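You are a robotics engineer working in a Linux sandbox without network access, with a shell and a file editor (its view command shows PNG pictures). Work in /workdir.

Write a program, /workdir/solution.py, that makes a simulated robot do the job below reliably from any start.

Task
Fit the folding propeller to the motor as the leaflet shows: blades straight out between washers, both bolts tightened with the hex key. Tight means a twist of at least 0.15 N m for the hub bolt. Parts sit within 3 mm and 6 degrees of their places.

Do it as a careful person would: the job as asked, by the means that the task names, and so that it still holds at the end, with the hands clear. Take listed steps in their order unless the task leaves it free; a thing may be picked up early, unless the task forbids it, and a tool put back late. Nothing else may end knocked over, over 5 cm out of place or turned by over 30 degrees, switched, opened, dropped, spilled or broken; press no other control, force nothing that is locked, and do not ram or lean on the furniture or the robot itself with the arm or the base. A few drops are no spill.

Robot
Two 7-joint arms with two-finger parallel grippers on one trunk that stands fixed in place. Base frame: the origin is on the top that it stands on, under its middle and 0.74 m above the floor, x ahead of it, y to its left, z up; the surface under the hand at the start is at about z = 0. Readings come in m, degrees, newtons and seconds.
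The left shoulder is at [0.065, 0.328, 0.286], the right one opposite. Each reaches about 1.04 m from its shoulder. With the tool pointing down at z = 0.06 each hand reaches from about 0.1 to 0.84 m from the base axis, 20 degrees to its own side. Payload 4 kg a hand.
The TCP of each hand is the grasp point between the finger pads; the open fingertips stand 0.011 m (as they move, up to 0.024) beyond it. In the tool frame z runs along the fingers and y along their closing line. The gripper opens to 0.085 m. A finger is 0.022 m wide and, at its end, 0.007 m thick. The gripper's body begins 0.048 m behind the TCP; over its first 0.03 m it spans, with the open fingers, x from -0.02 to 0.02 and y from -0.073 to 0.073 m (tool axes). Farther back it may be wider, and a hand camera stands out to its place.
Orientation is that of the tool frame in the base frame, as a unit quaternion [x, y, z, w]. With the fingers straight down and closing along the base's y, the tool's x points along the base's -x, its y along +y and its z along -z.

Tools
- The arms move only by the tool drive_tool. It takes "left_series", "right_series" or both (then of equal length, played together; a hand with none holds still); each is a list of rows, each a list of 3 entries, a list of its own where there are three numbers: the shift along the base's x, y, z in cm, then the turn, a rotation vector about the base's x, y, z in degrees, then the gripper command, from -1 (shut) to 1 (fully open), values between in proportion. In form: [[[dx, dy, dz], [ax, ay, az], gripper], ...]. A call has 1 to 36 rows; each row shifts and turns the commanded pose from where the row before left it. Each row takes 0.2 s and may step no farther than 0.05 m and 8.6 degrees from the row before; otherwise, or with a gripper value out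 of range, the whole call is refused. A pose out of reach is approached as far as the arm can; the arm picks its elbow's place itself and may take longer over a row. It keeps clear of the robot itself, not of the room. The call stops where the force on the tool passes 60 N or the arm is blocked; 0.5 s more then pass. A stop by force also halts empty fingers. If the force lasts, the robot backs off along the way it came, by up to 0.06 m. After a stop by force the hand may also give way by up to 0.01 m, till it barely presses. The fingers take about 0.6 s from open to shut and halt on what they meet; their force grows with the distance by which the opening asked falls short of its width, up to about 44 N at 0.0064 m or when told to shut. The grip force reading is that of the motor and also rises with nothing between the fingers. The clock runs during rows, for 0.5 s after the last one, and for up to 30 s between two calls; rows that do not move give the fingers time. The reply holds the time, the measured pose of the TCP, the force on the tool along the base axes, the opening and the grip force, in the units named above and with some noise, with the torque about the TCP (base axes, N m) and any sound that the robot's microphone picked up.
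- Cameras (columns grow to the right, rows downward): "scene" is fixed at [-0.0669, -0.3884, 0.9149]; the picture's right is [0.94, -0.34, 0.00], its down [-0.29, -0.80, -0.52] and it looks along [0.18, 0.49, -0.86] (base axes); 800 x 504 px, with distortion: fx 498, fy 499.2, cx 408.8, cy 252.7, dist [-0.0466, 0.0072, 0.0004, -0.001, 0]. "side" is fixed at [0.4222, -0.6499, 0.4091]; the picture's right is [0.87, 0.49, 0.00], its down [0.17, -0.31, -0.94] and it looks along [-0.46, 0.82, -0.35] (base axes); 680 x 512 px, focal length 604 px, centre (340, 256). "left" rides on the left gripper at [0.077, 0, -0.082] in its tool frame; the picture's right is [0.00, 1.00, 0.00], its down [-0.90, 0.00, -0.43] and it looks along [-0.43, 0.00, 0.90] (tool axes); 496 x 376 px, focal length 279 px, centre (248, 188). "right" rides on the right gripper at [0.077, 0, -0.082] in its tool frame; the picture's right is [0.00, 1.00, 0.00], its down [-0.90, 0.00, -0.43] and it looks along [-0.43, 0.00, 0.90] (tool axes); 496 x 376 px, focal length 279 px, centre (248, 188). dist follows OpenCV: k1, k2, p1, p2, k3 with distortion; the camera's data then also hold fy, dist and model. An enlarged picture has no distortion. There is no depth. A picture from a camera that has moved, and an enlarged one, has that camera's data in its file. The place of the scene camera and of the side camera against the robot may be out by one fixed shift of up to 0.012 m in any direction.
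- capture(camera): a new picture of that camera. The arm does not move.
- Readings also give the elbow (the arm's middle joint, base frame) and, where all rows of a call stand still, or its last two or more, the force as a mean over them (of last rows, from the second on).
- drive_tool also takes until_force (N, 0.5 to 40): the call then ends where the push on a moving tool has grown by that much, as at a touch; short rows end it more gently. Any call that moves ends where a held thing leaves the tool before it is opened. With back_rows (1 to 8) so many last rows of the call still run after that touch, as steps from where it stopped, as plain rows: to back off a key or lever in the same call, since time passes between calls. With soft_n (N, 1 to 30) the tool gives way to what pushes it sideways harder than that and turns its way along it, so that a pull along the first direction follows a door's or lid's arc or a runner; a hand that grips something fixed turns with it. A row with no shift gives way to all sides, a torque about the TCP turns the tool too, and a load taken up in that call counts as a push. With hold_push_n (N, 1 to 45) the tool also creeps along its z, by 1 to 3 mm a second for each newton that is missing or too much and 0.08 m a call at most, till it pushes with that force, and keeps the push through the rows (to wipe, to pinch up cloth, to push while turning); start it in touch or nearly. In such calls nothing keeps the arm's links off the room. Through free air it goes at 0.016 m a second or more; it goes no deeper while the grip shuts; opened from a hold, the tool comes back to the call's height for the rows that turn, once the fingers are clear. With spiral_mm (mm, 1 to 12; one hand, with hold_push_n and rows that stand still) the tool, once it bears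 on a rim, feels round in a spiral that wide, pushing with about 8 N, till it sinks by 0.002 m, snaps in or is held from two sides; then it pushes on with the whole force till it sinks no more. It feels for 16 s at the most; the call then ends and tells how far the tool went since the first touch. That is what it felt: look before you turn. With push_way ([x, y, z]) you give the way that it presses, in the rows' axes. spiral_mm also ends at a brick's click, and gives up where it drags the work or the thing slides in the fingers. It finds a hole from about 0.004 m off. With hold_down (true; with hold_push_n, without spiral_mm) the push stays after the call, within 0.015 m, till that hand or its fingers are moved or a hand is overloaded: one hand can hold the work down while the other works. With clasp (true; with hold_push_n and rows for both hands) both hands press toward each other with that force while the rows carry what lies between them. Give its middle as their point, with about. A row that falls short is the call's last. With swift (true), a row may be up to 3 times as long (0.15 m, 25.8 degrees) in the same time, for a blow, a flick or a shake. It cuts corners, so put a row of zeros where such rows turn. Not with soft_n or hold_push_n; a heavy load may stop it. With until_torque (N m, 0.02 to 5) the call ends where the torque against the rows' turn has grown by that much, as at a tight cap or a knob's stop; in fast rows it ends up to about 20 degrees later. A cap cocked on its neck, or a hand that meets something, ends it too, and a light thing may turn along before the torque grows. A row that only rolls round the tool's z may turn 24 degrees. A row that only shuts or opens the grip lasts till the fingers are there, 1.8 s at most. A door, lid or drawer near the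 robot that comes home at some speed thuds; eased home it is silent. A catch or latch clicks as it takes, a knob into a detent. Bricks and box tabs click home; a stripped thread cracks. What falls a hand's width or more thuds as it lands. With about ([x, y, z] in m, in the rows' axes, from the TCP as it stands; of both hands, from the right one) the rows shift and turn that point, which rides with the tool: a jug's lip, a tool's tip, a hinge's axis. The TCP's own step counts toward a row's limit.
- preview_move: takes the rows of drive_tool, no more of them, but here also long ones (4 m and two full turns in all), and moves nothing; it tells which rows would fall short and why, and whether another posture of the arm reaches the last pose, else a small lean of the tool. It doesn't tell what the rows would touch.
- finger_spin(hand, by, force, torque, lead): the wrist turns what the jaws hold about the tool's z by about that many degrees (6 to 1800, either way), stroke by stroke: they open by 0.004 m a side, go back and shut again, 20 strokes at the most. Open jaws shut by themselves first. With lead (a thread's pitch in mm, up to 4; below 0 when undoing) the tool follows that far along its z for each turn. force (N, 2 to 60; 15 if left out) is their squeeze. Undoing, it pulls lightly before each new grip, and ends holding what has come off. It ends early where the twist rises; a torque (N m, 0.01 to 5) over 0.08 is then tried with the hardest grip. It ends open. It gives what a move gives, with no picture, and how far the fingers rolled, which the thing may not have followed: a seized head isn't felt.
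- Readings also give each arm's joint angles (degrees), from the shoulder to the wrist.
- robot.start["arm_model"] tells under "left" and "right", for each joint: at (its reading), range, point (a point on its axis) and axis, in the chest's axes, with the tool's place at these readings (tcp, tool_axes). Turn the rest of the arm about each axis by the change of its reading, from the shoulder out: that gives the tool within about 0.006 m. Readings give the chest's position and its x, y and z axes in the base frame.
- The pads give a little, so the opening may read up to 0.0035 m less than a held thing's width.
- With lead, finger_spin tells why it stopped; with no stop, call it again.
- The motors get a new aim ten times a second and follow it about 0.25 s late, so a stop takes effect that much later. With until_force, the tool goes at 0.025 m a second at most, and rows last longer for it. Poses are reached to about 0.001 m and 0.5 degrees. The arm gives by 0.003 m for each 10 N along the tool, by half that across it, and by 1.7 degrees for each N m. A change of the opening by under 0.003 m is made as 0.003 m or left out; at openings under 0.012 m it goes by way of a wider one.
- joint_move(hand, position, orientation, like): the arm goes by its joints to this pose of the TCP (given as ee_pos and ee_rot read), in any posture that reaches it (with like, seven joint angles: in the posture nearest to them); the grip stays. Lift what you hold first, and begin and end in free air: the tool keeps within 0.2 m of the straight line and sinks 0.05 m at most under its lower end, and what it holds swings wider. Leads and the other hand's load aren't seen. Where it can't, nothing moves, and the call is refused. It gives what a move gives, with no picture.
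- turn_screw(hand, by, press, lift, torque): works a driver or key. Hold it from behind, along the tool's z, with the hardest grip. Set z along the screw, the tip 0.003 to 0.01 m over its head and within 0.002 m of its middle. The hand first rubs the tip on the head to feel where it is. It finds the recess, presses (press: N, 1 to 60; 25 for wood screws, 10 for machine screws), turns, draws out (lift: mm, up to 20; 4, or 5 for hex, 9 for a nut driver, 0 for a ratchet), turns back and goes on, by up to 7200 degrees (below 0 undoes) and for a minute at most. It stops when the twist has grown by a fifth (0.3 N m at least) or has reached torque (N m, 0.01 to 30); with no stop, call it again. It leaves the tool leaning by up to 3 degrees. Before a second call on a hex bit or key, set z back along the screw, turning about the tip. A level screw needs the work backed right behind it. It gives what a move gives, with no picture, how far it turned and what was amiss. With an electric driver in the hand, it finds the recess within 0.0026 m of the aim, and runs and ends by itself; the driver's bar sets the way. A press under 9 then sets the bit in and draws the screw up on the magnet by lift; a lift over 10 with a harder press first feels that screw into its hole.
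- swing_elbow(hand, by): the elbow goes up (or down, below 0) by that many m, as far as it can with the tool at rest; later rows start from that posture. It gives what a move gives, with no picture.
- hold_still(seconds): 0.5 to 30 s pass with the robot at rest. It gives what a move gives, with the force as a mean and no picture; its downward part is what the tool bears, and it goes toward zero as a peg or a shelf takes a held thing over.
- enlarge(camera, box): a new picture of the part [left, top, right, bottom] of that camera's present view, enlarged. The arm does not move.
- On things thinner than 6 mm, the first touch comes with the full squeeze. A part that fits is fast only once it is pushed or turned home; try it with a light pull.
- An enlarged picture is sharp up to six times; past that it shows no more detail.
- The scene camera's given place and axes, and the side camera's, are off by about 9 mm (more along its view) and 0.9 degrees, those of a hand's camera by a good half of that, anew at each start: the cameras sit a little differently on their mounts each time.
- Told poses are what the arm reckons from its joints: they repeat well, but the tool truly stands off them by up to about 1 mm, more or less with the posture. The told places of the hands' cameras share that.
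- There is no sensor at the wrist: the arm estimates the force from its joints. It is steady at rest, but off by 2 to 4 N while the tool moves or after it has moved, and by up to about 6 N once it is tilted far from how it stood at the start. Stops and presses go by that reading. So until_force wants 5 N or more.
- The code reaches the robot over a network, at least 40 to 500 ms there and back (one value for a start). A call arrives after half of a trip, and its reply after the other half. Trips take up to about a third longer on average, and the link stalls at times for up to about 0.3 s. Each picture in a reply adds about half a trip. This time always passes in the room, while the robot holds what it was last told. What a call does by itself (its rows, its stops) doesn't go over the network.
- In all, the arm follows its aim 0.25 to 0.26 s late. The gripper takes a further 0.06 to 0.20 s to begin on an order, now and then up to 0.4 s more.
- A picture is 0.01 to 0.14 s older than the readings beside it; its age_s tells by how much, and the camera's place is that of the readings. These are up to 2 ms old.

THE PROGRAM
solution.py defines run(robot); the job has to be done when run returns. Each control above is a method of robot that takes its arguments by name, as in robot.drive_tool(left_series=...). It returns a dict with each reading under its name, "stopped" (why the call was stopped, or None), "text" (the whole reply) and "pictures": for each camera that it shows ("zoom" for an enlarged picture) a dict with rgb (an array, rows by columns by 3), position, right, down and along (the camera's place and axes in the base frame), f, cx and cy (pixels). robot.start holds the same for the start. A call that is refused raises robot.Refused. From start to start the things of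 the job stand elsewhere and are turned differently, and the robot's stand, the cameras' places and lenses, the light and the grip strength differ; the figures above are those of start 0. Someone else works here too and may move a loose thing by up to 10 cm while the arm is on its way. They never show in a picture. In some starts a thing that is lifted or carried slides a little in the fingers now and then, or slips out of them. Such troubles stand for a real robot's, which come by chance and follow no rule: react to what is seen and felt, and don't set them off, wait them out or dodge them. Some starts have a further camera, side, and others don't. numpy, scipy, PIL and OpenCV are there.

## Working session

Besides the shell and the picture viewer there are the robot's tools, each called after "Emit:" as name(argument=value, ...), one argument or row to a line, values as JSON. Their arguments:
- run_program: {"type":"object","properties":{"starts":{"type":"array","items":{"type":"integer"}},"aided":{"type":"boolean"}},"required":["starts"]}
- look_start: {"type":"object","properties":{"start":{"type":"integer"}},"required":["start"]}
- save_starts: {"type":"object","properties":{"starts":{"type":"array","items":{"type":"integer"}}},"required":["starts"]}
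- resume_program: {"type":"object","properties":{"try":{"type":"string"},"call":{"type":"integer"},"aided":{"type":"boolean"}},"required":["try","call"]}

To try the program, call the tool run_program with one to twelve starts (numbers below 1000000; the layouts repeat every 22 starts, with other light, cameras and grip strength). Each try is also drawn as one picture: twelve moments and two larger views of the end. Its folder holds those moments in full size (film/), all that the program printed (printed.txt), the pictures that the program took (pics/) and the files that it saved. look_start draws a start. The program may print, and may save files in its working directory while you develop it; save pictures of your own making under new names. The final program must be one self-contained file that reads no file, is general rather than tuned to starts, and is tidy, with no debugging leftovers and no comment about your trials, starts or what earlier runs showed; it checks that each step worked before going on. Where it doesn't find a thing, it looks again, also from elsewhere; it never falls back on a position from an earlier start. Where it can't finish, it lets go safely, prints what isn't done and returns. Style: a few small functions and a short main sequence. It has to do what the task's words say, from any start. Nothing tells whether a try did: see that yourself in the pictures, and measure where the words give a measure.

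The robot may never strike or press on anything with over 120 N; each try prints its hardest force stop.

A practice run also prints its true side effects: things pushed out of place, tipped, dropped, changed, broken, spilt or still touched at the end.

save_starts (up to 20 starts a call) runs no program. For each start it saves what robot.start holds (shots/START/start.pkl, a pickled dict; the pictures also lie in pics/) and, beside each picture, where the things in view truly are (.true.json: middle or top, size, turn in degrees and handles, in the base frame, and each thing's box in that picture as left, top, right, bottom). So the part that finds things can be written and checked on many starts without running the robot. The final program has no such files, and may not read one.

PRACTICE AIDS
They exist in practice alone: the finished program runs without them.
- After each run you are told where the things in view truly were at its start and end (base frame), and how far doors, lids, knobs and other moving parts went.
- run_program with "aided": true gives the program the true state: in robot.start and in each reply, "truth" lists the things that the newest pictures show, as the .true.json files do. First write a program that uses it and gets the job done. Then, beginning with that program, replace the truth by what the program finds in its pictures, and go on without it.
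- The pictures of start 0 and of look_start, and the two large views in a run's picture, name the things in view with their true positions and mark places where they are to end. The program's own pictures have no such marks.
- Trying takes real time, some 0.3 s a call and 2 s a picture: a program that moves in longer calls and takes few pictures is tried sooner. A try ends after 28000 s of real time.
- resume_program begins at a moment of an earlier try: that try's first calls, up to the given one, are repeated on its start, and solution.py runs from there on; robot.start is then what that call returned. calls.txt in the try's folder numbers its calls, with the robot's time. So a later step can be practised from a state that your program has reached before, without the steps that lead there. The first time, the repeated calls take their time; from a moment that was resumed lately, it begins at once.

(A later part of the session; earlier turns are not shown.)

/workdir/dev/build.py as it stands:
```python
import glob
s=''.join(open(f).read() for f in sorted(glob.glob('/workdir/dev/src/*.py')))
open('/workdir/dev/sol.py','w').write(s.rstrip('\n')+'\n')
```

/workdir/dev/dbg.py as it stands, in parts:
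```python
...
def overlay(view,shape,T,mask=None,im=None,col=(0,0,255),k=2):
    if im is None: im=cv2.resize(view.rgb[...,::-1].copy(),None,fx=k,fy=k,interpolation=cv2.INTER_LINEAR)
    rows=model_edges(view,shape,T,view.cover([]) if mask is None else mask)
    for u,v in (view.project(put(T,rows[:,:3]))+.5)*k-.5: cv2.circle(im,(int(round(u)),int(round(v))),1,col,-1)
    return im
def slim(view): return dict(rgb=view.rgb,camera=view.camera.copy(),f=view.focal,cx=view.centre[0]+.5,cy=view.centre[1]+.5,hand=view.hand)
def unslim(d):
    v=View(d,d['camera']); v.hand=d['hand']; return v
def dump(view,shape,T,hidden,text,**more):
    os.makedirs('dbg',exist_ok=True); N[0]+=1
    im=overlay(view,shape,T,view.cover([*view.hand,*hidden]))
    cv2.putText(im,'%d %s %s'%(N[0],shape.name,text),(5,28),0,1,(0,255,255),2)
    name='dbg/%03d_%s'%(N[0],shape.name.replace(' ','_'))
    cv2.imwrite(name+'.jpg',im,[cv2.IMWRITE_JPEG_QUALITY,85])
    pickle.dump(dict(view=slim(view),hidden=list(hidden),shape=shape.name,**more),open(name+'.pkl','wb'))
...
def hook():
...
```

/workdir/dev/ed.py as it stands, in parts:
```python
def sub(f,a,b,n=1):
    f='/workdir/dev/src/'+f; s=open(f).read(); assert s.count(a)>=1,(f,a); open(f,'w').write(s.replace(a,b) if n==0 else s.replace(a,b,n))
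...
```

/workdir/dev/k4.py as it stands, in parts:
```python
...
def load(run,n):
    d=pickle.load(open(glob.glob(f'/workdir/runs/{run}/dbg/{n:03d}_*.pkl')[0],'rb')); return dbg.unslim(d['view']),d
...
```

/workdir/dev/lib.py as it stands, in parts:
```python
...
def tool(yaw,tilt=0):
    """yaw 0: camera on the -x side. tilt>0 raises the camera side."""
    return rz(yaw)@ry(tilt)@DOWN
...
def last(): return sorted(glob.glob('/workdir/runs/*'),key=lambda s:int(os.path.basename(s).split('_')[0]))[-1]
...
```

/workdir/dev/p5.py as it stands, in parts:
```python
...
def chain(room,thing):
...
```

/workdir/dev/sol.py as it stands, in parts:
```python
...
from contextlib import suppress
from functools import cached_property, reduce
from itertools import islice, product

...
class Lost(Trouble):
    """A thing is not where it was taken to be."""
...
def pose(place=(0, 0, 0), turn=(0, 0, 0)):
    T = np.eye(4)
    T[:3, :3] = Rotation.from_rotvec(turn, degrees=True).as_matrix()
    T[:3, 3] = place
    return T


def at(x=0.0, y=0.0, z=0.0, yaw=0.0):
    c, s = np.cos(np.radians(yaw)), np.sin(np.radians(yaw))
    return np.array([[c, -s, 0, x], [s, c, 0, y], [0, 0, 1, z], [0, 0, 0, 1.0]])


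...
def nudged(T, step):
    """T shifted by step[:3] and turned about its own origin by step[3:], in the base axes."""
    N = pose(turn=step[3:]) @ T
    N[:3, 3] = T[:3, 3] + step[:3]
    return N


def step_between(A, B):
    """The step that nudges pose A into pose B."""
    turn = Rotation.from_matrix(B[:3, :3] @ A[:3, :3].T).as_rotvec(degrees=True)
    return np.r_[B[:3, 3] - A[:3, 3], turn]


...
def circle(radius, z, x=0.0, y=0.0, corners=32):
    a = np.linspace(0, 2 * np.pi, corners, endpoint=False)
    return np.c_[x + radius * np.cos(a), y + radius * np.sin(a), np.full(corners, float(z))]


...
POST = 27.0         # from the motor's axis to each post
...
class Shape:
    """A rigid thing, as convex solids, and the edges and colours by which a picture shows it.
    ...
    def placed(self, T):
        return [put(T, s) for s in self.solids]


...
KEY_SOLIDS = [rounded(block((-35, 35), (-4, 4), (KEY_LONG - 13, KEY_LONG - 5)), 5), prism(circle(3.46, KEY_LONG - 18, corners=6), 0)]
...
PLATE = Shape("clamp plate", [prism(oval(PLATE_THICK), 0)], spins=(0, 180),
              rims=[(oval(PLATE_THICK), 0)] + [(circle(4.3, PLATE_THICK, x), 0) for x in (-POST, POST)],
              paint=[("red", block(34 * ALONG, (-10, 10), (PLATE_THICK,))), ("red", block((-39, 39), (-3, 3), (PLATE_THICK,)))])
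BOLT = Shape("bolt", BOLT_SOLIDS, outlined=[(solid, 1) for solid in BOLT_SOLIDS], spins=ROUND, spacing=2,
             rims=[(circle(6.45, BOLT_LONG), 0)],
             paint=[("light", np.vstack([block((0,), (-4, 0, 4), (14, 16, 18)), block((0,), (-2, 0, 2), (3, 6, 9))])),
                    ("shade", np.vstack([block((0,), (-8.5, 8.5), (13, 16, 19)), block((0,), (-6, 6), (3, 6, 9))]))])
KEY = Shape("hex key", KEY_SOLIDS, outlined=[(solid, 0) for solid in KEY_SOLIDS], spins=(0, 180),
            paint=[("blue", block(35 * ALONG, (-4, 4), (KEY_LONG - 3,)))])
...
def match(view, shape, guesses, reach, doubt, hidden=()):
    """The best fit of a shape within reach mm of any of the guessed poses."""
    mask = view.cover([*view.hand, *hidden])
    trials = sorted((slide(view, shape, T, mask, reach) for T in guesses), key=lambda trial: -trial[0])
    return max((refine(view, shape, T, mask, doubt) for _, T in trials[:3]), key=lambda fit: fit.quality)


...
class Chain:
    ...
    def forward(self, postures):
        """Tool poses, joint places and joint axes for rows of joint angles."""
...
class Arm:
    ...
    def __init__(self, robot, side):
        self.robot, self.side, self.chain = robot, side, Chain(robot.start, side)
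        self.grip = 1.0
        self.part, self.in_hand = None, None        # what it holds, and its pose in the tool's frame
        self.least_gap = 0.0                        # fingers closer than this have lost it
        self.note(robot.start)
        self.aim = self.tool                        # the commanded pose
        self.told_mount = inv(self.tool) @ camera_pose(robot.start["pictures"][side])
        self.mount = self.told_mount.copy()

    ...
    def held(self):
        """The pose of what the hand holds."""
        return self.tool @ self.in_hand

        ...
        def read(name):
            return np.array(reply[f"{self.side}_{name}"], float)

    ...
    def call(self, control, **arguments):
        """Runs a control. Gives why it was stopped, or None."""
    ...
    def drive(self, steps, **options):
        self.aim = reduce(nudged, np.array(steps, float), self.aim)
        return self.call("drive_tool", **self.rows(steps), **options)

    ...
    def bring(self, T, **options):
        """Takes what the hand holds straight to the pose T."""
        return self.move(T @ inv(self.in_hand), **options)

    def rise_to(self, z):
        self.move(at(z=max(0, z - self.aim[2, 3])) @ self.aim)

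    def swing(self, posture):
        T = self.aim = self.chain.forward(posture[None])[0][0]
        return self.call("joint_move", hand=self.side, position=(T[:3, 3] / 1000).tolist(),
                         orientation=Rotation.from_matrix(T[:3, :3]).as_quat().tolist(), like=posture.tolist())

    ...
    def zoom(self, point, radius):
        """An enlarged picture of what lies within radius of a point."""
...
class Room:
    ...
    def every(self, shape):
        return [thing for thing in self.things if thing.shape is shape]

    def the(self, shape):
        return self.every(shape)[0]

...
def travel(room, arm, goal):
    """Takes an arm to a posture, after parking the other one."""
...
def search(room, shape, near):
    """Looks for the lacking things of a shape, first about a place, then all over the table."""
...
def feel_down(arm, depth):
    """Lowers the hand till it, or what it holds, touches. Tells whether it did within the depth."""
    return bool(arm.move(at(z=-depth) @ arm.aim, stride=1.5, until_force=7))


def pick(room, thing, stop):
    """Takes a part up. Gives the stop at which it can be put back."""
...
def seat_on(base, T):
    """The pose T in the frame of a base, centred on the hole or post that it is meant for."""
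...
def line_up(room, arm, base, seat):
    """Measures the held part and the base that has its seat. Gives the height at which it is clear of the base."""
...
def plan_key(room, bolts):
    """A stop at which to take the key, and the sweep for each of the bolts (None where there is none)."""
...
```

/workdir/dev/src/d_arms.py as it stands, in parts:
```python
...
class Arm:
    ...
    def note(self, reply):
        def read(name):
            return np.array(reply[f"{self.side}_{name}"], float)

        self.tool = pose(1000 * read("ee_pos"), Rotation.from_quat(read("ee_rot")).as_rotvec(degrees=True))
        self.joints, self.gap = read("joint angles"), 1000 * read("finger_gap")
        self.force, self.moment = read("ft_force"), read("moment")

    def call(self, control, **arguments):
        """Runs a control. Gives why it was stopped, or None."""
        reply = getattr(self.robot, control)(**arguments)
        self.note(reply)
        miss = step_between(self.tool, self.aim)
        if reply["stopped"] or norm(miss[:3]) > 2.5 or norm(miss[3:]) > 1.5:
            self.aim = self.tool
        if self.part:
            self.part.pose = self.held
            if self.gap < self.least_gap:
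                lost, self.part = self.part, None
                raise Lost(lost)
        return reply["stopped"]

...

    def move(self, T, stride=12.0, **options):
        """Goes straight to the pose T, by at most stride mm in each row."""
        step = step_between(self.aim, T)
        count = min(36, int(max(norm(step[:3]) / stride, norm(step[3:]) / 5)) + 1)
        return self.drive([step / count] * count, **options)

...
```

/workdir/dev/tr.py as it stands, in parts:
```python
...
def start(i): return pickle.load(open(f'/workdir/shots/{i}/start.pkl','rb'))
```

View /workdir/runs/034_start4/touch.png

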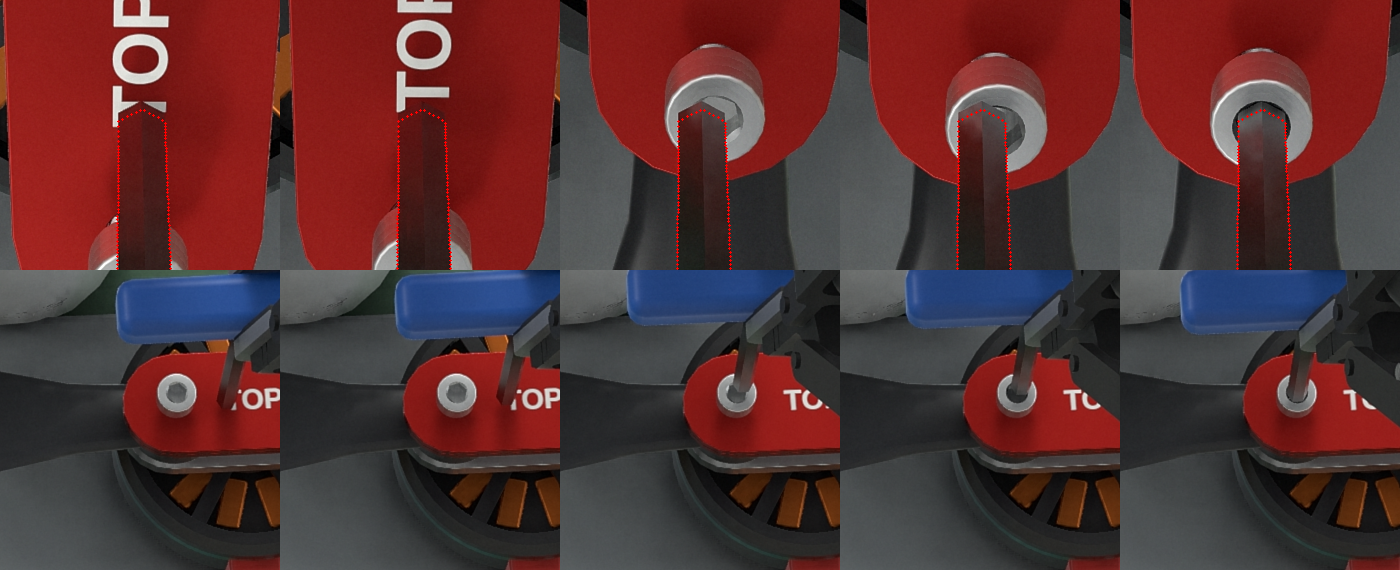

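```bash
cd /workdir/dev; cp -r src src_bak3; python3 - <<'EOF'
from ed import *
sub('d_arms','''        self.aim = self.tool                        # the commanded pose
''','''        self.aim = self.tool                        # the commanded pose
        self.lead = np.zeros(2)                     # how far beside a place it has to aim to get there
''')
sub('d_arms','''    def rise_to(self, z):''','''    def hover(self, T):
        """Takes what the hand holds down to the pose T from just above, again and again till it is there exactly."""
        for _ in range(4):
            step = step_between(self.aim, at(*self.lead, 3) @ T @ inv(self.in_hand))
            count = int(max(norm(step[:3]) / 12, norm(step[3:]) / 5)) + 1
            self.drive([step / count] * count + [(0, 0, z, 0, 0, 0) for z in (0, -1.5, -1.5, 0, 0)])
            miss = (T - self.held)[:2, 3]
            if norm(miss) < 0.35:
                return
            self.lead = np.clip(self.lead + 0.8 * miss, -3, 3)

    def rise_to(self, z):''')
sub('d_arms','''        T = self.aim = self.chain.forward(posture[None])[0][0]
''','''        T = self.chain.forward(posture[None])[0][0]
        self.aim, self.lead = T, np.zeros(2)
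''')
EOF
cat ed.py; python3 build.py
cat > /workdir/dev/x1.py <<'EOF'
import sys,os; os.environ['OMP_NUM_THREADS']='1'; sys.path.insert(0,'/workdir/dev')
import sol,dbg,time,pickle; dbg.hook()
from sol import *
def run(robot):
    room,_=dbg.load(robot,'/workdir/runs/FOLDER/state_9.pkl'); r=room.arms[0].robot
    for a in room.arms: a.lead=np.zeros(2)
    stop,sweeps=sol.plan_key(room,room.every(BOLT)); arm=stop.arm
    home=sol.pick(room,room.the(KEY),stop); nominal=arm.in_hand.copy(); data=[]
    for sweep in sweeps:
        plate=room.the(PLATE); seat=seat_on(plate,sweep.pose)
        travel(room,arm,sweep.posture); sol.line_up(room,arm,plate,at(z=14)@seat)
        print('fit-nominal',(inv(nominal)@arm.in_hand)[:3,3].round(2)); arm.in_hand=nominal.copy()
        axis=plate.pose@seat; axis[2,3]=0
        inward=(plate.pose-axis)[:2,3]/POST
        def hov(T,tag):
            n=r.n; arm.hover(T); print(tag,'calls',r.n-n,'lead',arm.lead.round(1),'off',(inv(axis)@arm.held)[:3,3].round(1),end=' ')
        hov(at(*4.5*inward,91)@axis,'rim'); sol.feel_down(arm,6); top=arm.held[2,3]; print('->',(inv(axis)@arm.held)[:3,3].round(1))
        views=[]
        for x in (-5,-3,-1,1,4,10):
            arm.bring(axis@at(x,0,top+2)); v=arm.zoom(arm.held[:3,3],18); views.append((dbg.slim(v),arm.held.copy()))
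        pecks=[]
        for p in ((0,0),(-1,0),(1,0),(-2,0),(2,0),(0,1),(0,-1),(0,2),(0,-2)):
            hov(axis@at(*p,top+1.2),str(p)); sol.feel_down(arm,7); o=(inv(axis)@arm.held)[:3,3]; print('->',o[:2].round(1),'sank %.1f'%(top-o[2]),arm.force.round()); pecks.append(o)
            arm.rise_to(arm.tool[2,3]+top+2-o[2])
        data.append(dict(axis=axis,top=top,views=views,pecks=pecks)); arm.rise_to(arm.tool[2,3]+25)
    pickle.dump(data,open('tips.pkl','wb'))
EOF
sed 's/FOLDER/030_start4/' x1.py > ../solution.py
```

```text
def sub(f,a,b,n=1):
    f='/workdir/dev/src/'+f; s=open(f).read(); assert s.count(a)>=1,(f,a); open(f,'w').write(s.replace(a,b) if n==0 else s.replace(a,b,n))
def fn(f,name,new):
    """replace a top-level def/class"""
    import re
    f='/workdir/dev/src/'+f; s=open(f).read()
    m=re.search(r'^(def|class) '+name+r'\b.*?(?=\n\n\n|\n*\Z)',s,re.S|re.M); assert m,(f,name)
    new=new.strip('\n')
    s=s[:m.start()]+new+s[m.end():] if new else s[:m.start()]+s[m.end()+3:]
    open(f,'w').write(s)Traceback (most recent call last):
  File "<stdin>", line 2, in <module>
  File "/workdir/dev/ed.py", line 2, in sub
    f='/workdir/dev/src/'+f; s=open(f).read(); assert s.count(a)>=1,(f,a); open(f,'w').write(s.replace(a,b) if n==0 else s.replace(a,b,n))
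                               ~~~~^^^
FileNotFoundError: [Errno 2] No such file or directory: '/workdir/dev/src/d_arms'
```

Emit:
resume_program(
  try="030_start4",
  call=279,
  aided=true,
)

```text
start 4: the program crashed; ended at 621 s after 14 calls; force stops 0; side effects: fp key is still touched; picture: runs/035_start4/film.png
truly, at the start (base frame, m): propeller blade middle [0.238, 0.077, 0.007], turned 0.0 degrees; nylon washer middle [0.055, -0.575, 0.016], turned -90.0 degrees; nylon washer middle [0.103, -0.575, 0.016], turned -88.0 degrees; propeller blade middle [0.177, 0.234, 0.007], turned 1.0 degrees; nylon washer middle [0.055, -0.625, 0.016], turned -90.0 degrees; nylon washer middle [0.102, -0.625, 0.016], turned -90.0 degrees; clamp plate middle [0.065, -0.225, 0.004], turned 126.0 degrees; hub bolt middle [0.145, -0.575, 0.015], turned -90.0 degrees; hub bolt middle [0.145, -0.625, 0.015], turned -90.0 degrees; t-handle hex key middle [0.205, -0.6, 0.066], turned -90.0 degrees; leaflet middle [0.364, -0.221, 0.133], turned -78.0 degrees
truly, at the end (base frame, m): propeller blade middle [0.154, -0.386, 0.061], turned -90.0 degrees; propeller blade middle [0.155, -0.113, 0.061], turned 90.0 degrees; clamp plate middle [0.155, -0.25, 0.071], turned 90.0 degrees; hub bolt middle [0.155, -0.223, 0.078], turned 74.0 degrees; hub bolt middle [0.155, -0.277, 0.079], turned 14.0 degrees; t-handle hex key middle [0.155, -0.276, 0.162], turned 90.0 degrees; leaflet middle [0.364, -0.221, 0.133], turned -78.0 degrees
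fit-nominal [ 2.24  0.05 -0.49]
Traceback (most recent call last):
  File "solution.py", line 17, in run
    hov(at(*4.5*inward,91)@axis,'rim'); sol.feel_down(arm,6); top=arm.held[2,3]; print('->',(inv(axis)@arm.held)[:3,3].round(1))
    ~~~^^^^^^^^^^^^^^^^^^^^^^^^^^^^^^^
  File "solution.py", line 16, in hov
    n=r.n; arm.hover(T); print(tag,'calls',r.n-n,'lead',arm.lead.round(1),'off',(inv(axis)@arm.held)[:3,3].round(1),end=' ')
           ^^^^^^^^^
AttributeError: 'Arm' object has no attribute 'hover'. Did you mean: 'move'?
```

```bash
cd /workdir/dev; cat > ed.py <<'EOF'
import re,glob
def _p(f): return glob.glob('/workdir/dev/src/'+f+'*')[0]
def sub(f,a,b,n=1):
    f=_p(f); s=open(f).read(); assert s.count(a)>=1,(f,a); open(f,'w').write(s.replace(a,b) if n==0 else s.replace(a,b,n))
def fn(f,name,new):
    """replace a top-level def/class"""
    f=_p(f); s=open(f).read()
    m=re.search(r'^(def|class) '+name+r'\b.*?(?=\n\n\n|\n*\Z)',s,re.S|re.M); assert m,(f,name)
    new=new.strip('\n')
    s=s[:m.start()]+new+s[m.end():] if new else s[:m.start()]+s[m.end()+3:]
    open(f,'w').write(s)
EOF
python3 - <<'EOF'
from ed import *
sub('d_arms','''        self.aim = self.tool                        # the commanded pose
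''','''        self.aim = self.tool                        # the commanded pose
        self.lead = np.zeros(2)                     # how far beside a place it has to aim to get there
''')
sub('d_arms','''    def rise_to(self, z):''','''    def hover(self, T):
        """Takes what the hand holds down to the pose T from just above, again and again till it is there exactly."""
        for _ in range(4):
            step = step_between(self.aim, at(*self.lead, 3) @ T @ inv(self.in_hand))
            count = int(max(norm(step[:3]) / 12, norm(step[3:]) / 5)) + 1
            self.drive([step / count] * count + [(0, 0, z, 0, 0, 0) for z in (0, -1.5, -1.5, 0, 0)])
            miss = (T - self.held)[:2, 3]
            if norm(miss) < 0.35:
                return
            self.lead = np.clip(self.lead + 0.8 * miss, -3, 3)

    def rise_to(self, z):''')
sub('d_arms','''        T = self.aim = self.chain.forward(posture[None])[0][0]
''','''        T = self.chain.forward(posture[None])[0][0]
        self.aim, self.lead = T, np.zeros(2)
''')
EOF
python3 build.py; grep -c hover sol.py
```

```text
1
```

Emit:
resume_program(
  try="030_start4",
  call=279,
  aided=true,
)

```text
start 4: the program ran to its end; ended at 799 s after 146 calls; force stops 0; side effects: fp key is still touched; picture: runs/036_start4/film.png
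truly, at the start (base frame, m): propeller blade middle [0.238, 0.077, 0.007], turned 0.0 degrees; nylon washer middle [0.055, -0.575, 0.016], turned -90.0 degrees; nylon washer middle [0.103, -0.575, 0.016], turned -88.0 degrees; propeller blade middle [0.177, 0.234, 0.007], turned 1.0 degrees; nylon washer middle [0.055, -0.625, 0.016], turned -90.0 degrees; nylon washer middle [0.102, -0.625, 0.016], turned -90.0 degrees; clamp plate middle [0.065, -0.225, 0.004], turned 126.0 degrees; hub bolt middle [0.145, -0.575, 0.015], turned -90.0 degrees; hub bolt middle [0.145, -0.625, 0.015], turned -90.0 degrees; t-handle hex key middle [0.205, -0.6, 0.066], turned -90.0 degrees; leaflet middle [0.364, -0.221, 0.133], turned -78.0 degrees
truly, at the end (base frame, m): propeller blade middle [0.154, -0.386, 0.061], turned -90.0 degrees; propeller blade middle [0.155, -0.113, 0.061], turned 90.0 degrees; clamp plate middle [0.155, -0.25, 0.071], turned 90.0 degrees; hub bolt middle [0.155, -0.223, 0.078], turned 74.0 degrees; hub bolt middle [0.155, -0.277, 0.079], turned 14.0 degrees; t-handle hex key middle [0.153, -0.224, 0.177], turned 135.0 degrees; leaflet middle [0.364, -0.221, 0.133], turned -78.0 degrees
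fit-nominal [ 1.55 -0.05 -0.31]
rim calls 4 lead [ 0.5 -0.2] off [-4.2  0.5 91. ] -> [-4.1  0.5 88.4]
(0, 0) calls 2 lead [-0.3 -0.1] off [ 0.2 -0.1 89.4] -> [0.6 0.8] sank 1.4 [ 1. -1.  1.]
(-1, 0) calls 2 lead [0.9 0.1] off [-1.2 -0.1 89.3] -> [-1.3  0.1] sank -0.0 [-1. -2.  0.]
(1, 0) calls 3 lead [ 0.2 -1.3] off [ 0.9 -0.2 89.6] -> [0.3 0.4] sank 1.3 [ 0. -0.  0.]
(-2, 0) calls 4 lead [-0.1  1.1] off [-2.7 -0.3 89.7] -> [-2.2 -0.3] sank 0.0 [ 1.  0. -1.]
(2, 0) calls 2 lead [-0.1 -0.2] off [ 1.8 -0.1 89.4] -> [1.9 0.1] sank -0.0 [ 2. -1. -0.]
(0, 1) calls 3 lead [0.  0.4] off [ 0.1  0.7 89.5] -> [0.5 0.5] sank 1.4 [ 1. -0. -1.]
(0, -1) calls 4 lead [-0.  -0.6] off [ 0.4 -0.6 89.4] -> [0.4 0.7] sank 1.3 [ 0.  0. -0.]
(0, 2) calls 4 lead [1.6 0.1] off [-0.1  1.9 89.4] -> [-0.3  1.7] sank 0.0 [-0. -2. -0.]
(0, -2) calls 4 lead [0.1 0.2] off [ 0.2 -1.9 89.7] -> [-0.4 -2. ] sank 0.0 [ 1.  1. -1.]
fit-nominal [0.62 0.05 0.33]
rim calls 4 lead [ 0.3 -0.1] off [ 3.2 -3.1 90.6] -> [ 2.8 -2.6 88.3]
(0, 0) calls 4 lead [-0.3  0.8] off [-0.  -0.2 89.8] -> [0.6 0.2] sank 1.1 [-0.  2.  0.]
(-1, 0) calls 4 lead [ 0.9 -0.3] off [-0.9  0.1 89.4] -> [-0.9  0.2] sank -0.2 [ 0. -1.  1.]
(1, 0) calls 4 lead [-0.4 -0.3] off [ 1.2  0.1 89.5] -> [0.9 0.6] sank 1.3 [ 0. -1. -0.]
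(-2, 0) calls 2 lead [0.4 0.2] off [-1.9 -0.2 89.4] -> [-2.2 -0.2] sank 0.0 [ 0. -0. -0.]
(2, 0) calls 3 lead [-0.3  1.4] off [ 2.   0.1 89.8] -> [0.8 0.5] sank 1.1 [-0. -1. -0.]
(0, 1) calls 4 lead [-0.3  1. ] off [ 0.   0.8 89.6] -> [0.6 0.1] sank 1.0 [ 0. -1. -1.]
(0, -1) calls 3 lead [ 0.1 -1.7] off [-0.1 -0.7 88.8] -> [0.5 0.2] sank 1.1 [ 0. -1.  0.]
(0, 2) calls 2 lead [ 1.5 -0.3] off [ 0.2  1.9 89.1] -> [-0.6  2. ] sank -0.2 [ 0. -1. -1.]
(0, -2) calls 2 lead [-0.1  1.1] off [ 0.  -1.7 88.8] -> [ 0.  -1.6] sank -0.1 [ 1. -0. -2.]
```

```bash
cd /workdir/dev; cat > ../solution.py <<'EOF'
import sys,os; os.environ['OMP_NUM_THREADS']='1'; sys.path.insert(0,'/workdir/dev')
import sol,dbg,time,pickle; dbg.hook()
from sol import *
def run(robot):
    room,_=dbg.load(robot,'/workdir/runs/030_start4/state_9.pkl'); r=room.arms[0].robot
    for a in room.arms: a.lead=np.zeros(2)
    stop,sweeps=sol.plan_key(room,room.every(BOLT)); arm=stop.arm
    home=sol.pick(room,room.the(KEY),stop); sweep=sweeps[0]
    travel(room,arm,sweep.posture); T=sweep.pose@at(z=16); arm.bring(T)
    def err(): return tuple((arm.held-arm.aim@arm.in_hand)[:2,3].round(1).tolist())
    Z=lambda *zs:[(0,0,z,0,0,0) for z in zs]
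    o=[]
    for i in range(8): arm.call('hold_still',seconds=.5); o.append(err())
    print('hold',*o); o=[]
    for i in range(8): arm.drive(Z(3,0,-1.5,-1.5,0,0)); o.append(err())
    print('updown',*o); o=[]
    for i in range(8): arm.drive([(.5,0,3,0,0,0)]+Z(0,-1.5,-1.5,0,0)); o.append(err())
    print('x+.5',*o); o=[]
    for i in range(8): arm.drive([(0,.5,3,0,0,0)]+Z(0,-1.5,-1.5,0,0)); o.append(err())
    print('y+.5',*o); o=[]
    for i in range(8): arm.drive(Z(3,0,-.5,-.5,-.5,-.5,-.5,-.5,0,0)); o.append(err())
    print('slow',*o); o=[]
    for i in range(8): arm.drive(Z(8,0,-2,-2,-2,-2,0,0)); o.append(err())
    print('long',*o); o=[]
    for i in range(8): arm.drive([(-.5,0,0,0,0,0)]); o.append(err())
    print('side',*o); o=[]
    for i in range(8): arm.drive(Z(0,0,0)); o.append(err())
    print('zeros',*o); o=[]
EOF
```

```text
(no output)
```

Emit:
resume_program(
  try="030_start4",
  call=279,
)

```text
start 4: the program ran to its end; ended at 729 s after 76 calls; force stops 0; side effects: fp key is still touched; picture: runs/037_start4/film.png
truly, at the start (base frame, m): propeller blade middle [0.238, 0.077, 0.007], turned 0.0 degrees; nylon washer middle [0.055, -0.575, 0.016], turned -90.0 degrees; nylon washer middle [0.103, -0.575, 0.016], turned -88.0 degrees; propeller blade middle [0.177, 0.234, 0.007], turned 1.0 degrees; nylon washer middle [0.055, -0.625, 0.016], turned -90.0 degrees; nylon washer middle [0.102, -0.625, 0.016], turned -90.0 degrees; clamp plate middle [0.065, -0.225, 0.004], turned 126.0 degrees; hub bolt middle [0.145, -0.575, 0.015], turned -90.0 degrees; hub bolt middle [0.145, -0.625, 0.015], turned -90.0 degrees; t-handle hex key middle [0.205, -0.6, 0.066], turned -90.0 degrees; leaflet middle [0.364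, -0.221, 0.133], turned -78.0 degrees
truly, at the end (base frame, m): propeller blade middle [0.154, -0.386, 0.061], turned -90.0 degrees; propeller blade middle [0.155, -0.113, 0.061], turned 90.0 degrees; clamp plate middle [0.155, -0.25, 0.071], turned 90.0 degrees; hub bolt middle [0.155, -0.223, 0.078], turned 74.0 degrees; hub bolt middle [0.155, -0.277, 0.079], turned 14.0 degrees; t-handle hex key middle [0.155, -0.272, 0.156], turned 90.0 degrees; leaflet middle [0.364, -0.221, 0.133], turned -78.0 degrees
hold (-0.1, 0.2) (-0.1, 0.2) (-0.1, 0.2) (-0.1, 0.2) (-0.1, 0.2) (-0.1, 0.2) (-0.1, 0.2) (-0.1, 0.2)
updown (-0.0, 0.1) (0.1, 0.3) (-0.0, 0.6) (-0.4, 0.2) (-0.2, 0.4) (-0.3, 0.2) (-0.2, 0.3) (-0.1, 0.3)
x+.5 (-0.0, 0.8) (0.3, 0.2) (-0.3, 0.1) (0.1, 0.4) (0.2, 0.0) (-0.0, 0.1) (-0.4, 0.3) (0.3, 0.0)
y+.5 (-0.5, 0.0) (0.2, 0.4) (0.3, -0.1) (-0.3, -0.2) (0.3, 0.0) (-0.2, 0.4) (0.1, 0.1) (-0.1, 0.2)
slow (0.5, 0.6) (0.3, 0.2) (0.2, -0.2) (-0.4, 0.1) (-0.5, 0.0) (-0.1, 0.2) (-0.1, 0.0) (0.6, 0.2)
long (0.3, -0.2) (0.2, -0.2) (-0.3, -0.2) (0.2, 0.2) (0.2, 0.0) (0.2, -0.2) (0.4, 0.2) (0.1, 0.3)
side (0.6, 0.3) (-0.2, 0.1) (0.2, 0.3) (0.7, 0.3) (-0.1, 0.2) (0.4, 0.2) (0.9, 0.2) (-0.0, 0.2)
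zeros (-0.0, 0.3) (-0.0, 0.2) (-0.0, 0.2) (-0.0, 0.3) (-0.0, 0.3) (-0.0, 0.2) (-0.0, 0.2) (-0.0, 0.3)
```

```bash
cd /workdir/dev; cat > ../solution.py <<'EOF'
import sys,os; os.environ['OMP_NUM_THREADS']='1'; sys.path.insert(0,'/workdir/dev')
import sol,dbg,time,pickle; dbg.hook()
from sol import *
def run(robot):
    room,_=dbg.load(robot,'/workdir/runs/030_start4/state_9.pkl'); r=room.arms[0].robot
    for a in room.arms: a.lead=np.zeros(2)
    stop,sweeps=sol.plan_key(room,room.every(BOLT)); arm=stop.arm
    home=sol.pick(room,room.the(KEY),stop); sweep=sweeps[0]
    travel(room,arm,sweep.posture); T=at(0,15,0)@sweep.pose@at(z=16); arm.bring(T); arm.bring(at(z=78-T[2,3])@T); A=arm.aim.copy()
    def err(): return (arm.held-A@arm.in_hand)[:3,3].round(1),step_between(A,arm.tool).round(1)
    Z=lambda *zs:[(0,0,z,0,0,0) for z in zs]
    print('start',*err())
    for i in range(9):
        arm.drive(Z(*[-1.5]*5),until_force=7); a=err()
        if i==0: print(r.last['text'][:700])
        arm.drive(Z(2,2,0,0)); print(a[0],'| up',*err())
    for i in range(5):
        arm.drive([(0,-15,14,0,0,0)][:0]+Z(14)+[(0,-7.5,0,0,0,0)]*2); a=err(); arm.drive([(0,7.5,0,0,0,0)]*2+Z(-14)); print(a[0],'| back',*err())
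EOF
```

```text
(no output)
```

Emit:
resume_program(
  try="030_start4",
  call=279,
)

```text
start 4: the program ran to its end; ended at 662 s after 41 calls; force stops 0; side effects: fp key is still touched; picture: runs/038_start4/film.png
truly, at the start (base frame, m): propeller blade middle [0.238, 0.077, 0.007], turned 0.0 degrees; nylon washer middle [0.055, -0.575, 0.016], turned -90.0 degrees; nylon washer middle [0.103, -0.575, 0.016], turned -88.0 degrees; propeller blade middle [0.177, 0.234, 0.007], turned 1.0 degrees; nylon washer middle [0.055, -0.625, 0.016], turned -90.0 degrees; nylon washer middle [0.102, -0.625, 0.016], turned -90.0 degrees; clamp plate middle [0.065, -0.225, 0.004], turned 126.0 degrees; hub bolt middle [0.145, -0.575, 0.015], turned -90.0 degrees; hub bolt middle [0.145, -0.625, 0.015], turned -90.0 degrees; t-handle hex key middle [0.205, -0.6, 0.066], turned -90.0 degrees; leaflet middle [0.364, -0.221, 0.133], turned -78.0 degrees
truly, at the end (base frame, m): propeller blade middle [0.154, -0.386, 0.061], turned -90.0 degrees; propeller blade middle [0.155, -0.113, 0.061], turned 90.0 degrees; clamp plate middle [0.155, -0.25, 0.071], turned 90.0 degrees; hub bolt middle [0.155, -0.223, 0.078], turned 74.0 degrees; hub bolt middle [0.155, -0.277, 0.079], turned 14.0 degrees; t-handle hex key middle [0.155, -0.261, 0.14], turned 90.0 degrees; leaflet middle [0.364, -0.221, 0.133], turned -78.0 degrees
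start [-0.2  0.2 -0.1] [-0.   0.2 -0.1 -0.   0.1 -0.1]
time: 623.3
left_ee_pos: [0.2369, 0.6578, 0.5368]
left_ee_rot: [0.753, 0.452, 0.306, 0.367]
left_ft_force: [-1.1, 2.0, 2.0]
left_moment: [-0.04, 0.24, 0.02]
left_finger_gap: 0.0465
left_grasp_force: 0.0
left_joint angles: [31.6, -33.3, 92.5, 75.2, -23.4, 94.2, -1.5]
left_elbow: [-0.126, 0.4588, 0.641]
right_ee_pos: [0.1551, -0.2502, 0.2025]
right_ee_rot: [0.703, 0.699, -0.094, 0.093]
right_ft_force: [1.0, -0.5, -0.4]
right_moment: [-0.13, 0.27, -0.07]
right_finger_gap: 0.018
right_grasp_force: 32.7
right_joint angles: [-73.7, 8.6, -133.3, 136.2, 15.0, 64.2, 20.7]
right_elbow: [0.0609, -0.3911, 0.703]
right joints allow a turn about the tool's z of: [190.0, -110.0]
chest position: [-0.0001, -
[-0.2  0.4 -3.3] | up [-0.   0.4  0.9] [ 0.2  0.4  0.9 -0.   0.1 -0.1]
[-0.1  0.6 -3.2] | up [-0.   0.3  1. ] [ 0.2  0.3  1.  -0.   0.1 -0.1]
[-0.   0.8 -3.1] | up [-0.1  0.1  0.5] [ 0.1  0.1  0.5 -0.   0.1 -0.1]
[-0.3  0.1 -3.2] | up [-0.1 -0.1  0.8] [ 0.1 -0.1  0.8 -0.   0.1 -0.1]
[-0.1  0.1 -3.1] | up [-0.4 -0.4  0.4] [-0.  -0.2  0.4 -0.1  0.2 -0.2]
[ 0.4  0.4 -3.1] | up [0.2 0.1 1. ] [ 0.4  0.1  1.  -0.   0.1 -0.1]
[ 0.4  0.4 -3.3] | up [-0.   0.   0.6] [ 0.4 -0.1  0.6  0.1  0.2 -0.2]
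[ 0.6  0.3 -3.4] | up [-0.2  0.1  0.2] [ 0.2 -0.1  0.2  0.1  0.2 -0.3]
[ 0.2  0.3 -3.4] | up [-0.  -0.2  0.6] [ 0.2 -0.2  0.6 -0.   0.1 -0.1]
[ -0.  -14.5  14.5] | back [ 0.3 -0.3  0.4] [ 0.5 -0.3  0.4 -0.   0.1 -0.1]
[  0.2 -15.1  15. ] | back [0.3 0.1 0.9] [ 0.5  0.1  0.9 -0.   0.1 -0.2]
[ -0.2 -14.8  14.9] | back [-0.1 -0.   0.8] [ 0.1 -0.   0.8 -0.   0.1 -0.1]
[ -0.1 -14.8  14.5] | back [-0.2 -0.1  0.6] [-0.  -0.1  0.6 -0.   0.1 -0.1]
[  0.2 -15.2  14.9] | back [-0.   0.3  0.7] [ 0.2  0.3  0.7 -0.   0.1 -0.1]
```

```bash
cd /workdir/dev; python3 - <<'EOF'
from ed import *
sub('d_arms','''        self.lead = np.zeros(2)                     # how far beside a place it has to aim to get there
''','')
s=open('src/d_arms.py').read()
a=s.index('    def call(self, control'); b=s.index('    def move(self, T')
s=s[:a]+'''    def call(self, control, path=(), **arguments):
        """Runs a control that commands the poses of a path. Gives why it was stopped, or None."""
        reply = getattr(self.robot, control)(**arguments)
        self.note(reply)
        self.aim = min([self.aim, *path] if reply["stopped"] else [self.aim, *path][-1:], key=self.miss)
        if self.miss(self.aim) > 4:
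            self.aim = self.tool
        if self.part:
            self.part.pose = self.held
            if self.gap < self.least_gap:
                lost, self.part = self.part, None
                raise Lost(lost)
        return reply["stopped"]

    def miss(self, T):
        return norm(step_between(self.tool, T) * (1, 1, 1, 2, 2, 2))

    def drive(self, steps, **options):
        steps = np.array(steps, float)
        rows = [[(step[:3] / 10).tolist(), step[3:].tolist(), self.grip] for step in steps]
        path = accumulate(np.repeat(steps / 10, 10, axis=0), nudged, initial=self.aim)
        return self.call("drive_tool", path, **{f"{self.side}_series": rows}, **options)

'''+s[b:]
a=s.index('    def hover(self, T'); b=s.index('    def rise_to(self')
s=s[:a]+'''    def hover(self, T):
        """Takes what the hand holds to the pose T in free air, and makes up for any miss."""
        for _ in range(4):
            self.bring(T)
            if norm((T - self.held)[:2, 3]) < 0.6:
                return
            self.aim = nudged(self.aim, 0.7 * step_between(self.aim, self.tool))

'''+s[b:]
s=s.replace('''        self.aim, self.lead = T, np.zeros(2)
        return self.call("joint_move", hand''','''        return self.call("joint_move", [T], hand''')
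open('src/d_arms.py','w').write(s)
sub('a_geo','from functools import cached_property, reduce\nfrom itertools import islice, product','from functools import cached_property\nfrom itertools import accumulate, islice, product')
EOF
grep -n "reduce\|\.rows(" src/*.py; python3 build.py; sed -i 's/    for a in room.arms: a.lead=np.zeros(2)//; s/,.lead.,arm.lead.round(1)//' x1.py; sed 's/FOLDER/030_start2/' x1.py > ../solution.py
```

```text
src/e_room.py:111:        around = np.minimum.reduce([to_balls(self.tall), x - ZONE[0], ZONE[1] - x, z - HEADROOM])
```

Emit:
resume_program(
  try="030_start2",
  call=321,
)

```text
start 2: the program ran to its end; ended at 810 s after 139 calls; force stops 0; side effects: fp key is still touched; picture: runs/039_start2/film.png
truly, at the start (base frame, m): propeller blade middle [0.226, 0.511, 0.007], turned -34.0 degrees; nylon washer middle [0.055, -0.075, 0.016], turned -90.0 degrees; nylon washer middle [0.122, -0.071, 0.012], turned -87.0 degrees; propeller blade middle [0.135, 0.707, 0.007], turned 24.0 degrees; nylon washer middle [0.055, -0.125, 0.016], turned -90.0 degrees; nylon washer middle [0.102, -0.125, 0.016], turned -90.0 degrees; clamp plate middle [0.032, 0.178, 0.004], turned 147.0 degrees; hub bolt middle [0.168, -0.077, 0.012], turned 68.0 degrees; hub bolt middle [0.145, -0.125, 0.015], turned -90.0 degrees; leaflet middle [0.39, 0.186, 0.133], turned -94.0 degrees; t-handle hex key middle [0.205, -0.1, 0.066], turned -90.0 degrees; washer carton middle [0.545, 0.755, 0.035], turned -86.0 degrees
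truly, at the end (base frame, m): propeller blade middle [0.154, 0.386, 0.061], turned 90.0 degrees; nylon washer middle [0.155, 0.277, 0.053], turned -61.0 degrees; nylon washer middle [0.155, 0.223, 0.066], turned -12.0 degrees; propeller blade middle [0.154, 0.114, 0.061], turned -90.0 degrees; nylon washer middle [0.155, 0.277, 0.066], turned 115.0 degrees; nylon washer middle [0.155, 0.223, 0.053], turned 103.0 degrees; clamp plate middle [0.155, 0.25, 0.071], turned 90.0 degrees; hub bolt middle [0.155, 0.277, 0.078], turned -1.0 degrees; hub bolt middle [0.155, 0.223, 0.078], turned 45.0 degrees; t-handle hex key middle [0.152, 0.28, 0.177], turned -149.0 degrees; leaflet middle [0.39, 0.166, 0.133], turned -95.0 degrees
fit-nominal [ 2.72  1.41 -0.13]
rim calls 3 off [-3.3 -3.1 90.4] -> [-3.9 -3.3 88.3]
(0, 0) calls 4 off [ 0.7 -0.  89.5] -> [0.5 0.1] sank 0.1 [-1.  0. -1.]
(-1, 0) calls 4 off [-1.4 -0.5 89.1] -> [-1.   0.3] sank 1.3 [-1.  0. -1.]
(1, 0) calls 3 off [ 1.4  0.  89.7] -> [1.4 0. ] sank 0.0 [0. 1. 1.]
(-2, 0) calls 1 off [-1.6 -0.1 89.7] -> [-1.2  0.2] sank 1.1 [ 0. -0.  1.]
(2, 0) calls 4 off [ 2.3 -0.4 90. ] -> [ 2.3 -0.2] sank 0.1 [-0.  0.  0.]
(0, 1) calls 3 off [-0.2  1.  89.3] -> [-0.5  1.3] sank -0.0 [-1. -1.  1.]
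(0, -1) calls 3 off [-0.2 -1.1 89.4] -> [-0.5 -1.1] sank 0.0 [-0. -0.  0.]
(0, 2) calls 1 off [-0.2  2.1 89.6] -> [-0.9  2.2] sank 0.0 [0. 0. 0.]
(0, -2) calls 2 off [-0.3 -2.5 89.8] -> [-0.2 -2.5] sank 0.1 [0. 1. 0.]
fit-nominal [ 4.47  0.77 -1.36]
rim calls 2 off [ 2.1  3.8 90.5] -> [ 2.5  4.1 88.1]
(0, 0) calls 4 off [ 0.7 -0.5 88.7] -> [ 0.6 -0.4] sank -0.1 [ 0.  0. -0.]
(-1, 0) calls 2 off [-1.4 -0.3 88.5] -> [-1.2  0.7] sank 4.7 [0. 0. 4.]
(1, 0) calls 3 off [ 0.9  0.6 89.2] -> [0.7 0.4] sank -0.4 [ 1.  0. -0.]
(-2, 0) calls 1 off [-2.  -0.1 89.2] -> [-1.4  1. ] sank 4.8 [-1. -1.  3.]
(2, 0) calls 1 off [ 2.  -0.1 89.5] -> [ 1.9 -0.6] sank -0.0 [-0. -0. -1.]
(0, 1) calls 4 off [ 0.2  0.8 89.2] -> [-1.3  1. ] sank 4.6 [-1.  2.  3.]
(0, -1) calls 4 off [ 0.7 -0.6 89.9] -> [ 0.7 -0.7] sank -0.3 [-0.  1.  0.]
(0, 2) calls 1 off [ 0.   1.8 88.6] -> [-0.4  2.1] sank 0.3 [-1.  1.  0.]
(0, -2) calls 1 off [-0.2 -1.6 90.1] -> [-0.2 -2.3] sank -0.0 [-0. -0.  0.]
```

```bash
cd /workdir/dev; cat > t1.py <<'EOF'
import sol,dbg,pickle
from sol import *
rows=[]
for f in ('036_start4','039_start2'):
    for d in pickle.load(open(f'../runs/{f}/tips.pkl','rb')):
        ims=[v['rgb'][...,::-1][90:290,150:350] for v,_ in d['views']]
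        rows.append(np.hstack(ims+[np.mean(ims,0).astype(np.uint8)]))
cv2.imwrite('/tmp/a.png',np.vstack(rows))
EOF
python3 t1.py
```

```text
(no output)
```

View /tmp/a.png

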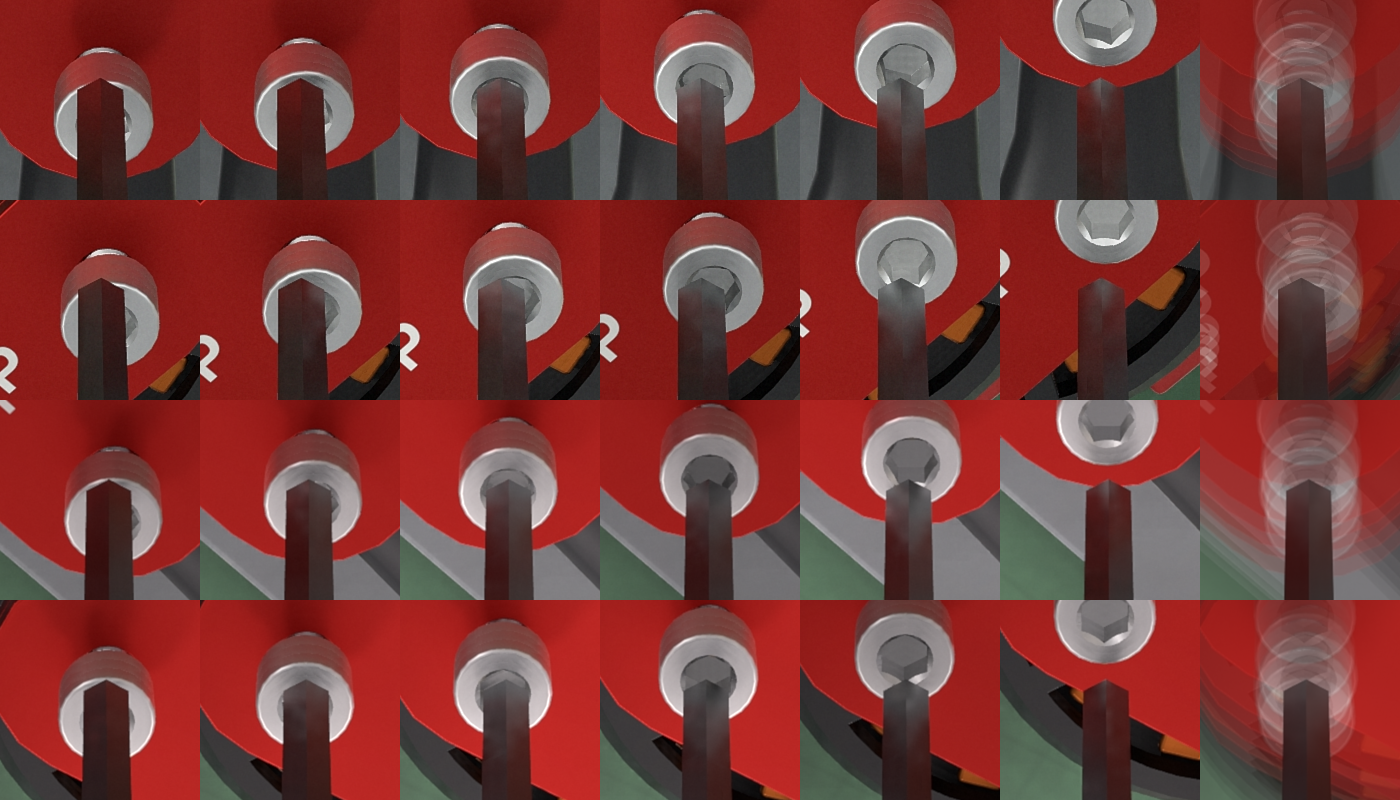

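```bash
cd /workdir/dev; cat > t2.py <<'EOF'
import sol,dbg,pickle
from sol import *
truth=iter([(0.45,0.6),(0.65,0.3),(-1.1,0.25),(-1.3,0.85)])
shaft=KEY_SOLIDS[1]
TIP=Shape('tip',[shaft],outlined=[(shaft,-1)])
level=(3,3,.05,.01,.01,.01)
ims=[]
for f in ('036_start4','039_start2'):
    for d in pickle.load(open(f'../runs/{f}/tips.pkl','rb')):
        t=next(truth); axis=d['axis']; V=[(dbg.unslim(v),T) for v,T in d['views']]
        heads=[]
        for k in (3,4,5):
            v,T=V[k]
            for r in (6.4,):
                H=Shape('h',rims=[(circle(r,0),1)])
                h=match(v,H,[axis@at(z=d['top'])],3,level,KEY.placed(T)); heads.append((inv(axis)@h.pose)[:2,3]); print('  head',k,r,heads[-1].round(2),'q%.2f'%h.quality,h.seen,end='')
        print()
        for ks in ((0,),(1,),(0,1),(0,1,5),(0,1,4),(0,1,2,3,4,5)):
            v,T=V[ks[-1]]; m=dbg.slim(v); m['rgb']=np.mean([V[k][0].rgb for k in ks],0); v=dbg.unslim(m)
            fit=match(v,TIP,[T],4,level); dd=(inv(T)@fit.pose)[:2,3]
            print(ks,'tip',dd.round(2),'q%.2f'%fit.quality,'error',(heads[2]-dd-t).round(2))
        v.rgb=v.rgb.astype(np.uint8); ims.append(np.vstack([dbg.overlay(v,TIP,fit.pose)[250:550,350:650],dbg.overlay(V[5][0],H,h.pose)[100:400,350:650]]))
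cv2.imwrite('/tmp/a.png',np.hstack(ims))
EOF
python3 t2.py
```

```text
  head 3 6.4 [-0.61  0.3 ] q1.00 48  head 4 6.4 [-0.27  0.34] q1.00 49  head 5 6.4 [-0.61  0.31] q0.98 61
(0,) tip [ 0.42 -0.14] q1.00 error [-1.48 -0.15]
(1,) tip [ 0.4  -0.13] q1.00 error [-1.46 -0.16]
(0, 1) tip [ 0.41 -0.13] q1.00 error [-1.47 -0.16]
(0, 1, 5) tip [ 0.42 -0.13] q1.00 error [-1.47 -0.16]
(0, 1, 4) tip [ 0.4  -0.13] q1.00 error [-1.46 -0.16]
(0, 1, 2, 3, 4, 5) tip [ 0.41 -0.13] q1.00 error [-1.47 -0.16]
  head 3 6.4 [-0.01  0.51] q0.98 47  head 4 6.4 [-0.12  0.36] q1.00 49  head 5 6.4 [-0.21  0.24] q1.00 61
(0,) tip [ 0.37 -0.05] q0.85 error [-1.23 -0.01]
(1,) tip [ 0.36 -0.04] q0.84 error [-1.22 -0.02]
(0, 1) tip [ 0.36 -0.04] q0.85 error [-1.23 -0.01]
(0, 1, 5) tip [ 0.37 -0.05] q0.91 error [-1.23 -0.01]
(0, 1, 4) tip [ 0.36 -0.04] q0.88 error [-1.22 -0.01]
(0, 1, 2, 3, 4, 5) tip [ 0.36 -0.04] q0.92 error [-1.22 -0.01]
  head 3 6.4 [-0.38 -0.53] q0.96 48  head 4 6.4 [-0.49 -0.37] q0.98 48  head 5 6.4 [-0.52 -0.57] q0.92 60
(0,) tip [0.64 0.9 ] q1.00 error [-0.06 -1.71]
(1,) tip [0.61 0.88] q0.99 error [-0.03 -1.7 ]
(0, 1) tip [0.62 0.89] q1.00 error [-0.05 -1.71]
(0, 1, 5) tip [0.63 0.89] q1.00 error [-0.05 -1.7 ]
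(0, 1, 4) tip [0.58 0.89] q0.99 error [ 0.   -1.71]
(0, 1, 2, 3, 4, 5) tip [0.57 0.89] q1.00 error [ 0.01 -1.7 ]
  head 3 6.4 [-0.33 -0.18] q0.94 49  head 4 6.4 [-0.29 -0.31] q0.98 49  head 5 6.4 [-0.09 -0.12] q0.97 60
(0,) tip [0.62 0.61] q0.88 error [ 0.59 -1.58]
(1,) tip [0.54 0.6 ] q0.89 error [ 0.67 -1.58]
(0, 1) tip [0.59 0.61] q0.94 error [ 0.62 -1.58]
(0, 1, 5) tip [0.6 0.6] q1.00 error [ 0.61 -1.57]
(0, 1, 4) tip [0.58 0.61] q0.97 error [ 0.63 -1.58]
(0, 1, 2, 3, 4, 5) tip [0.58 0.6 ] q1.00 error [ 0.63 -1.57]
```

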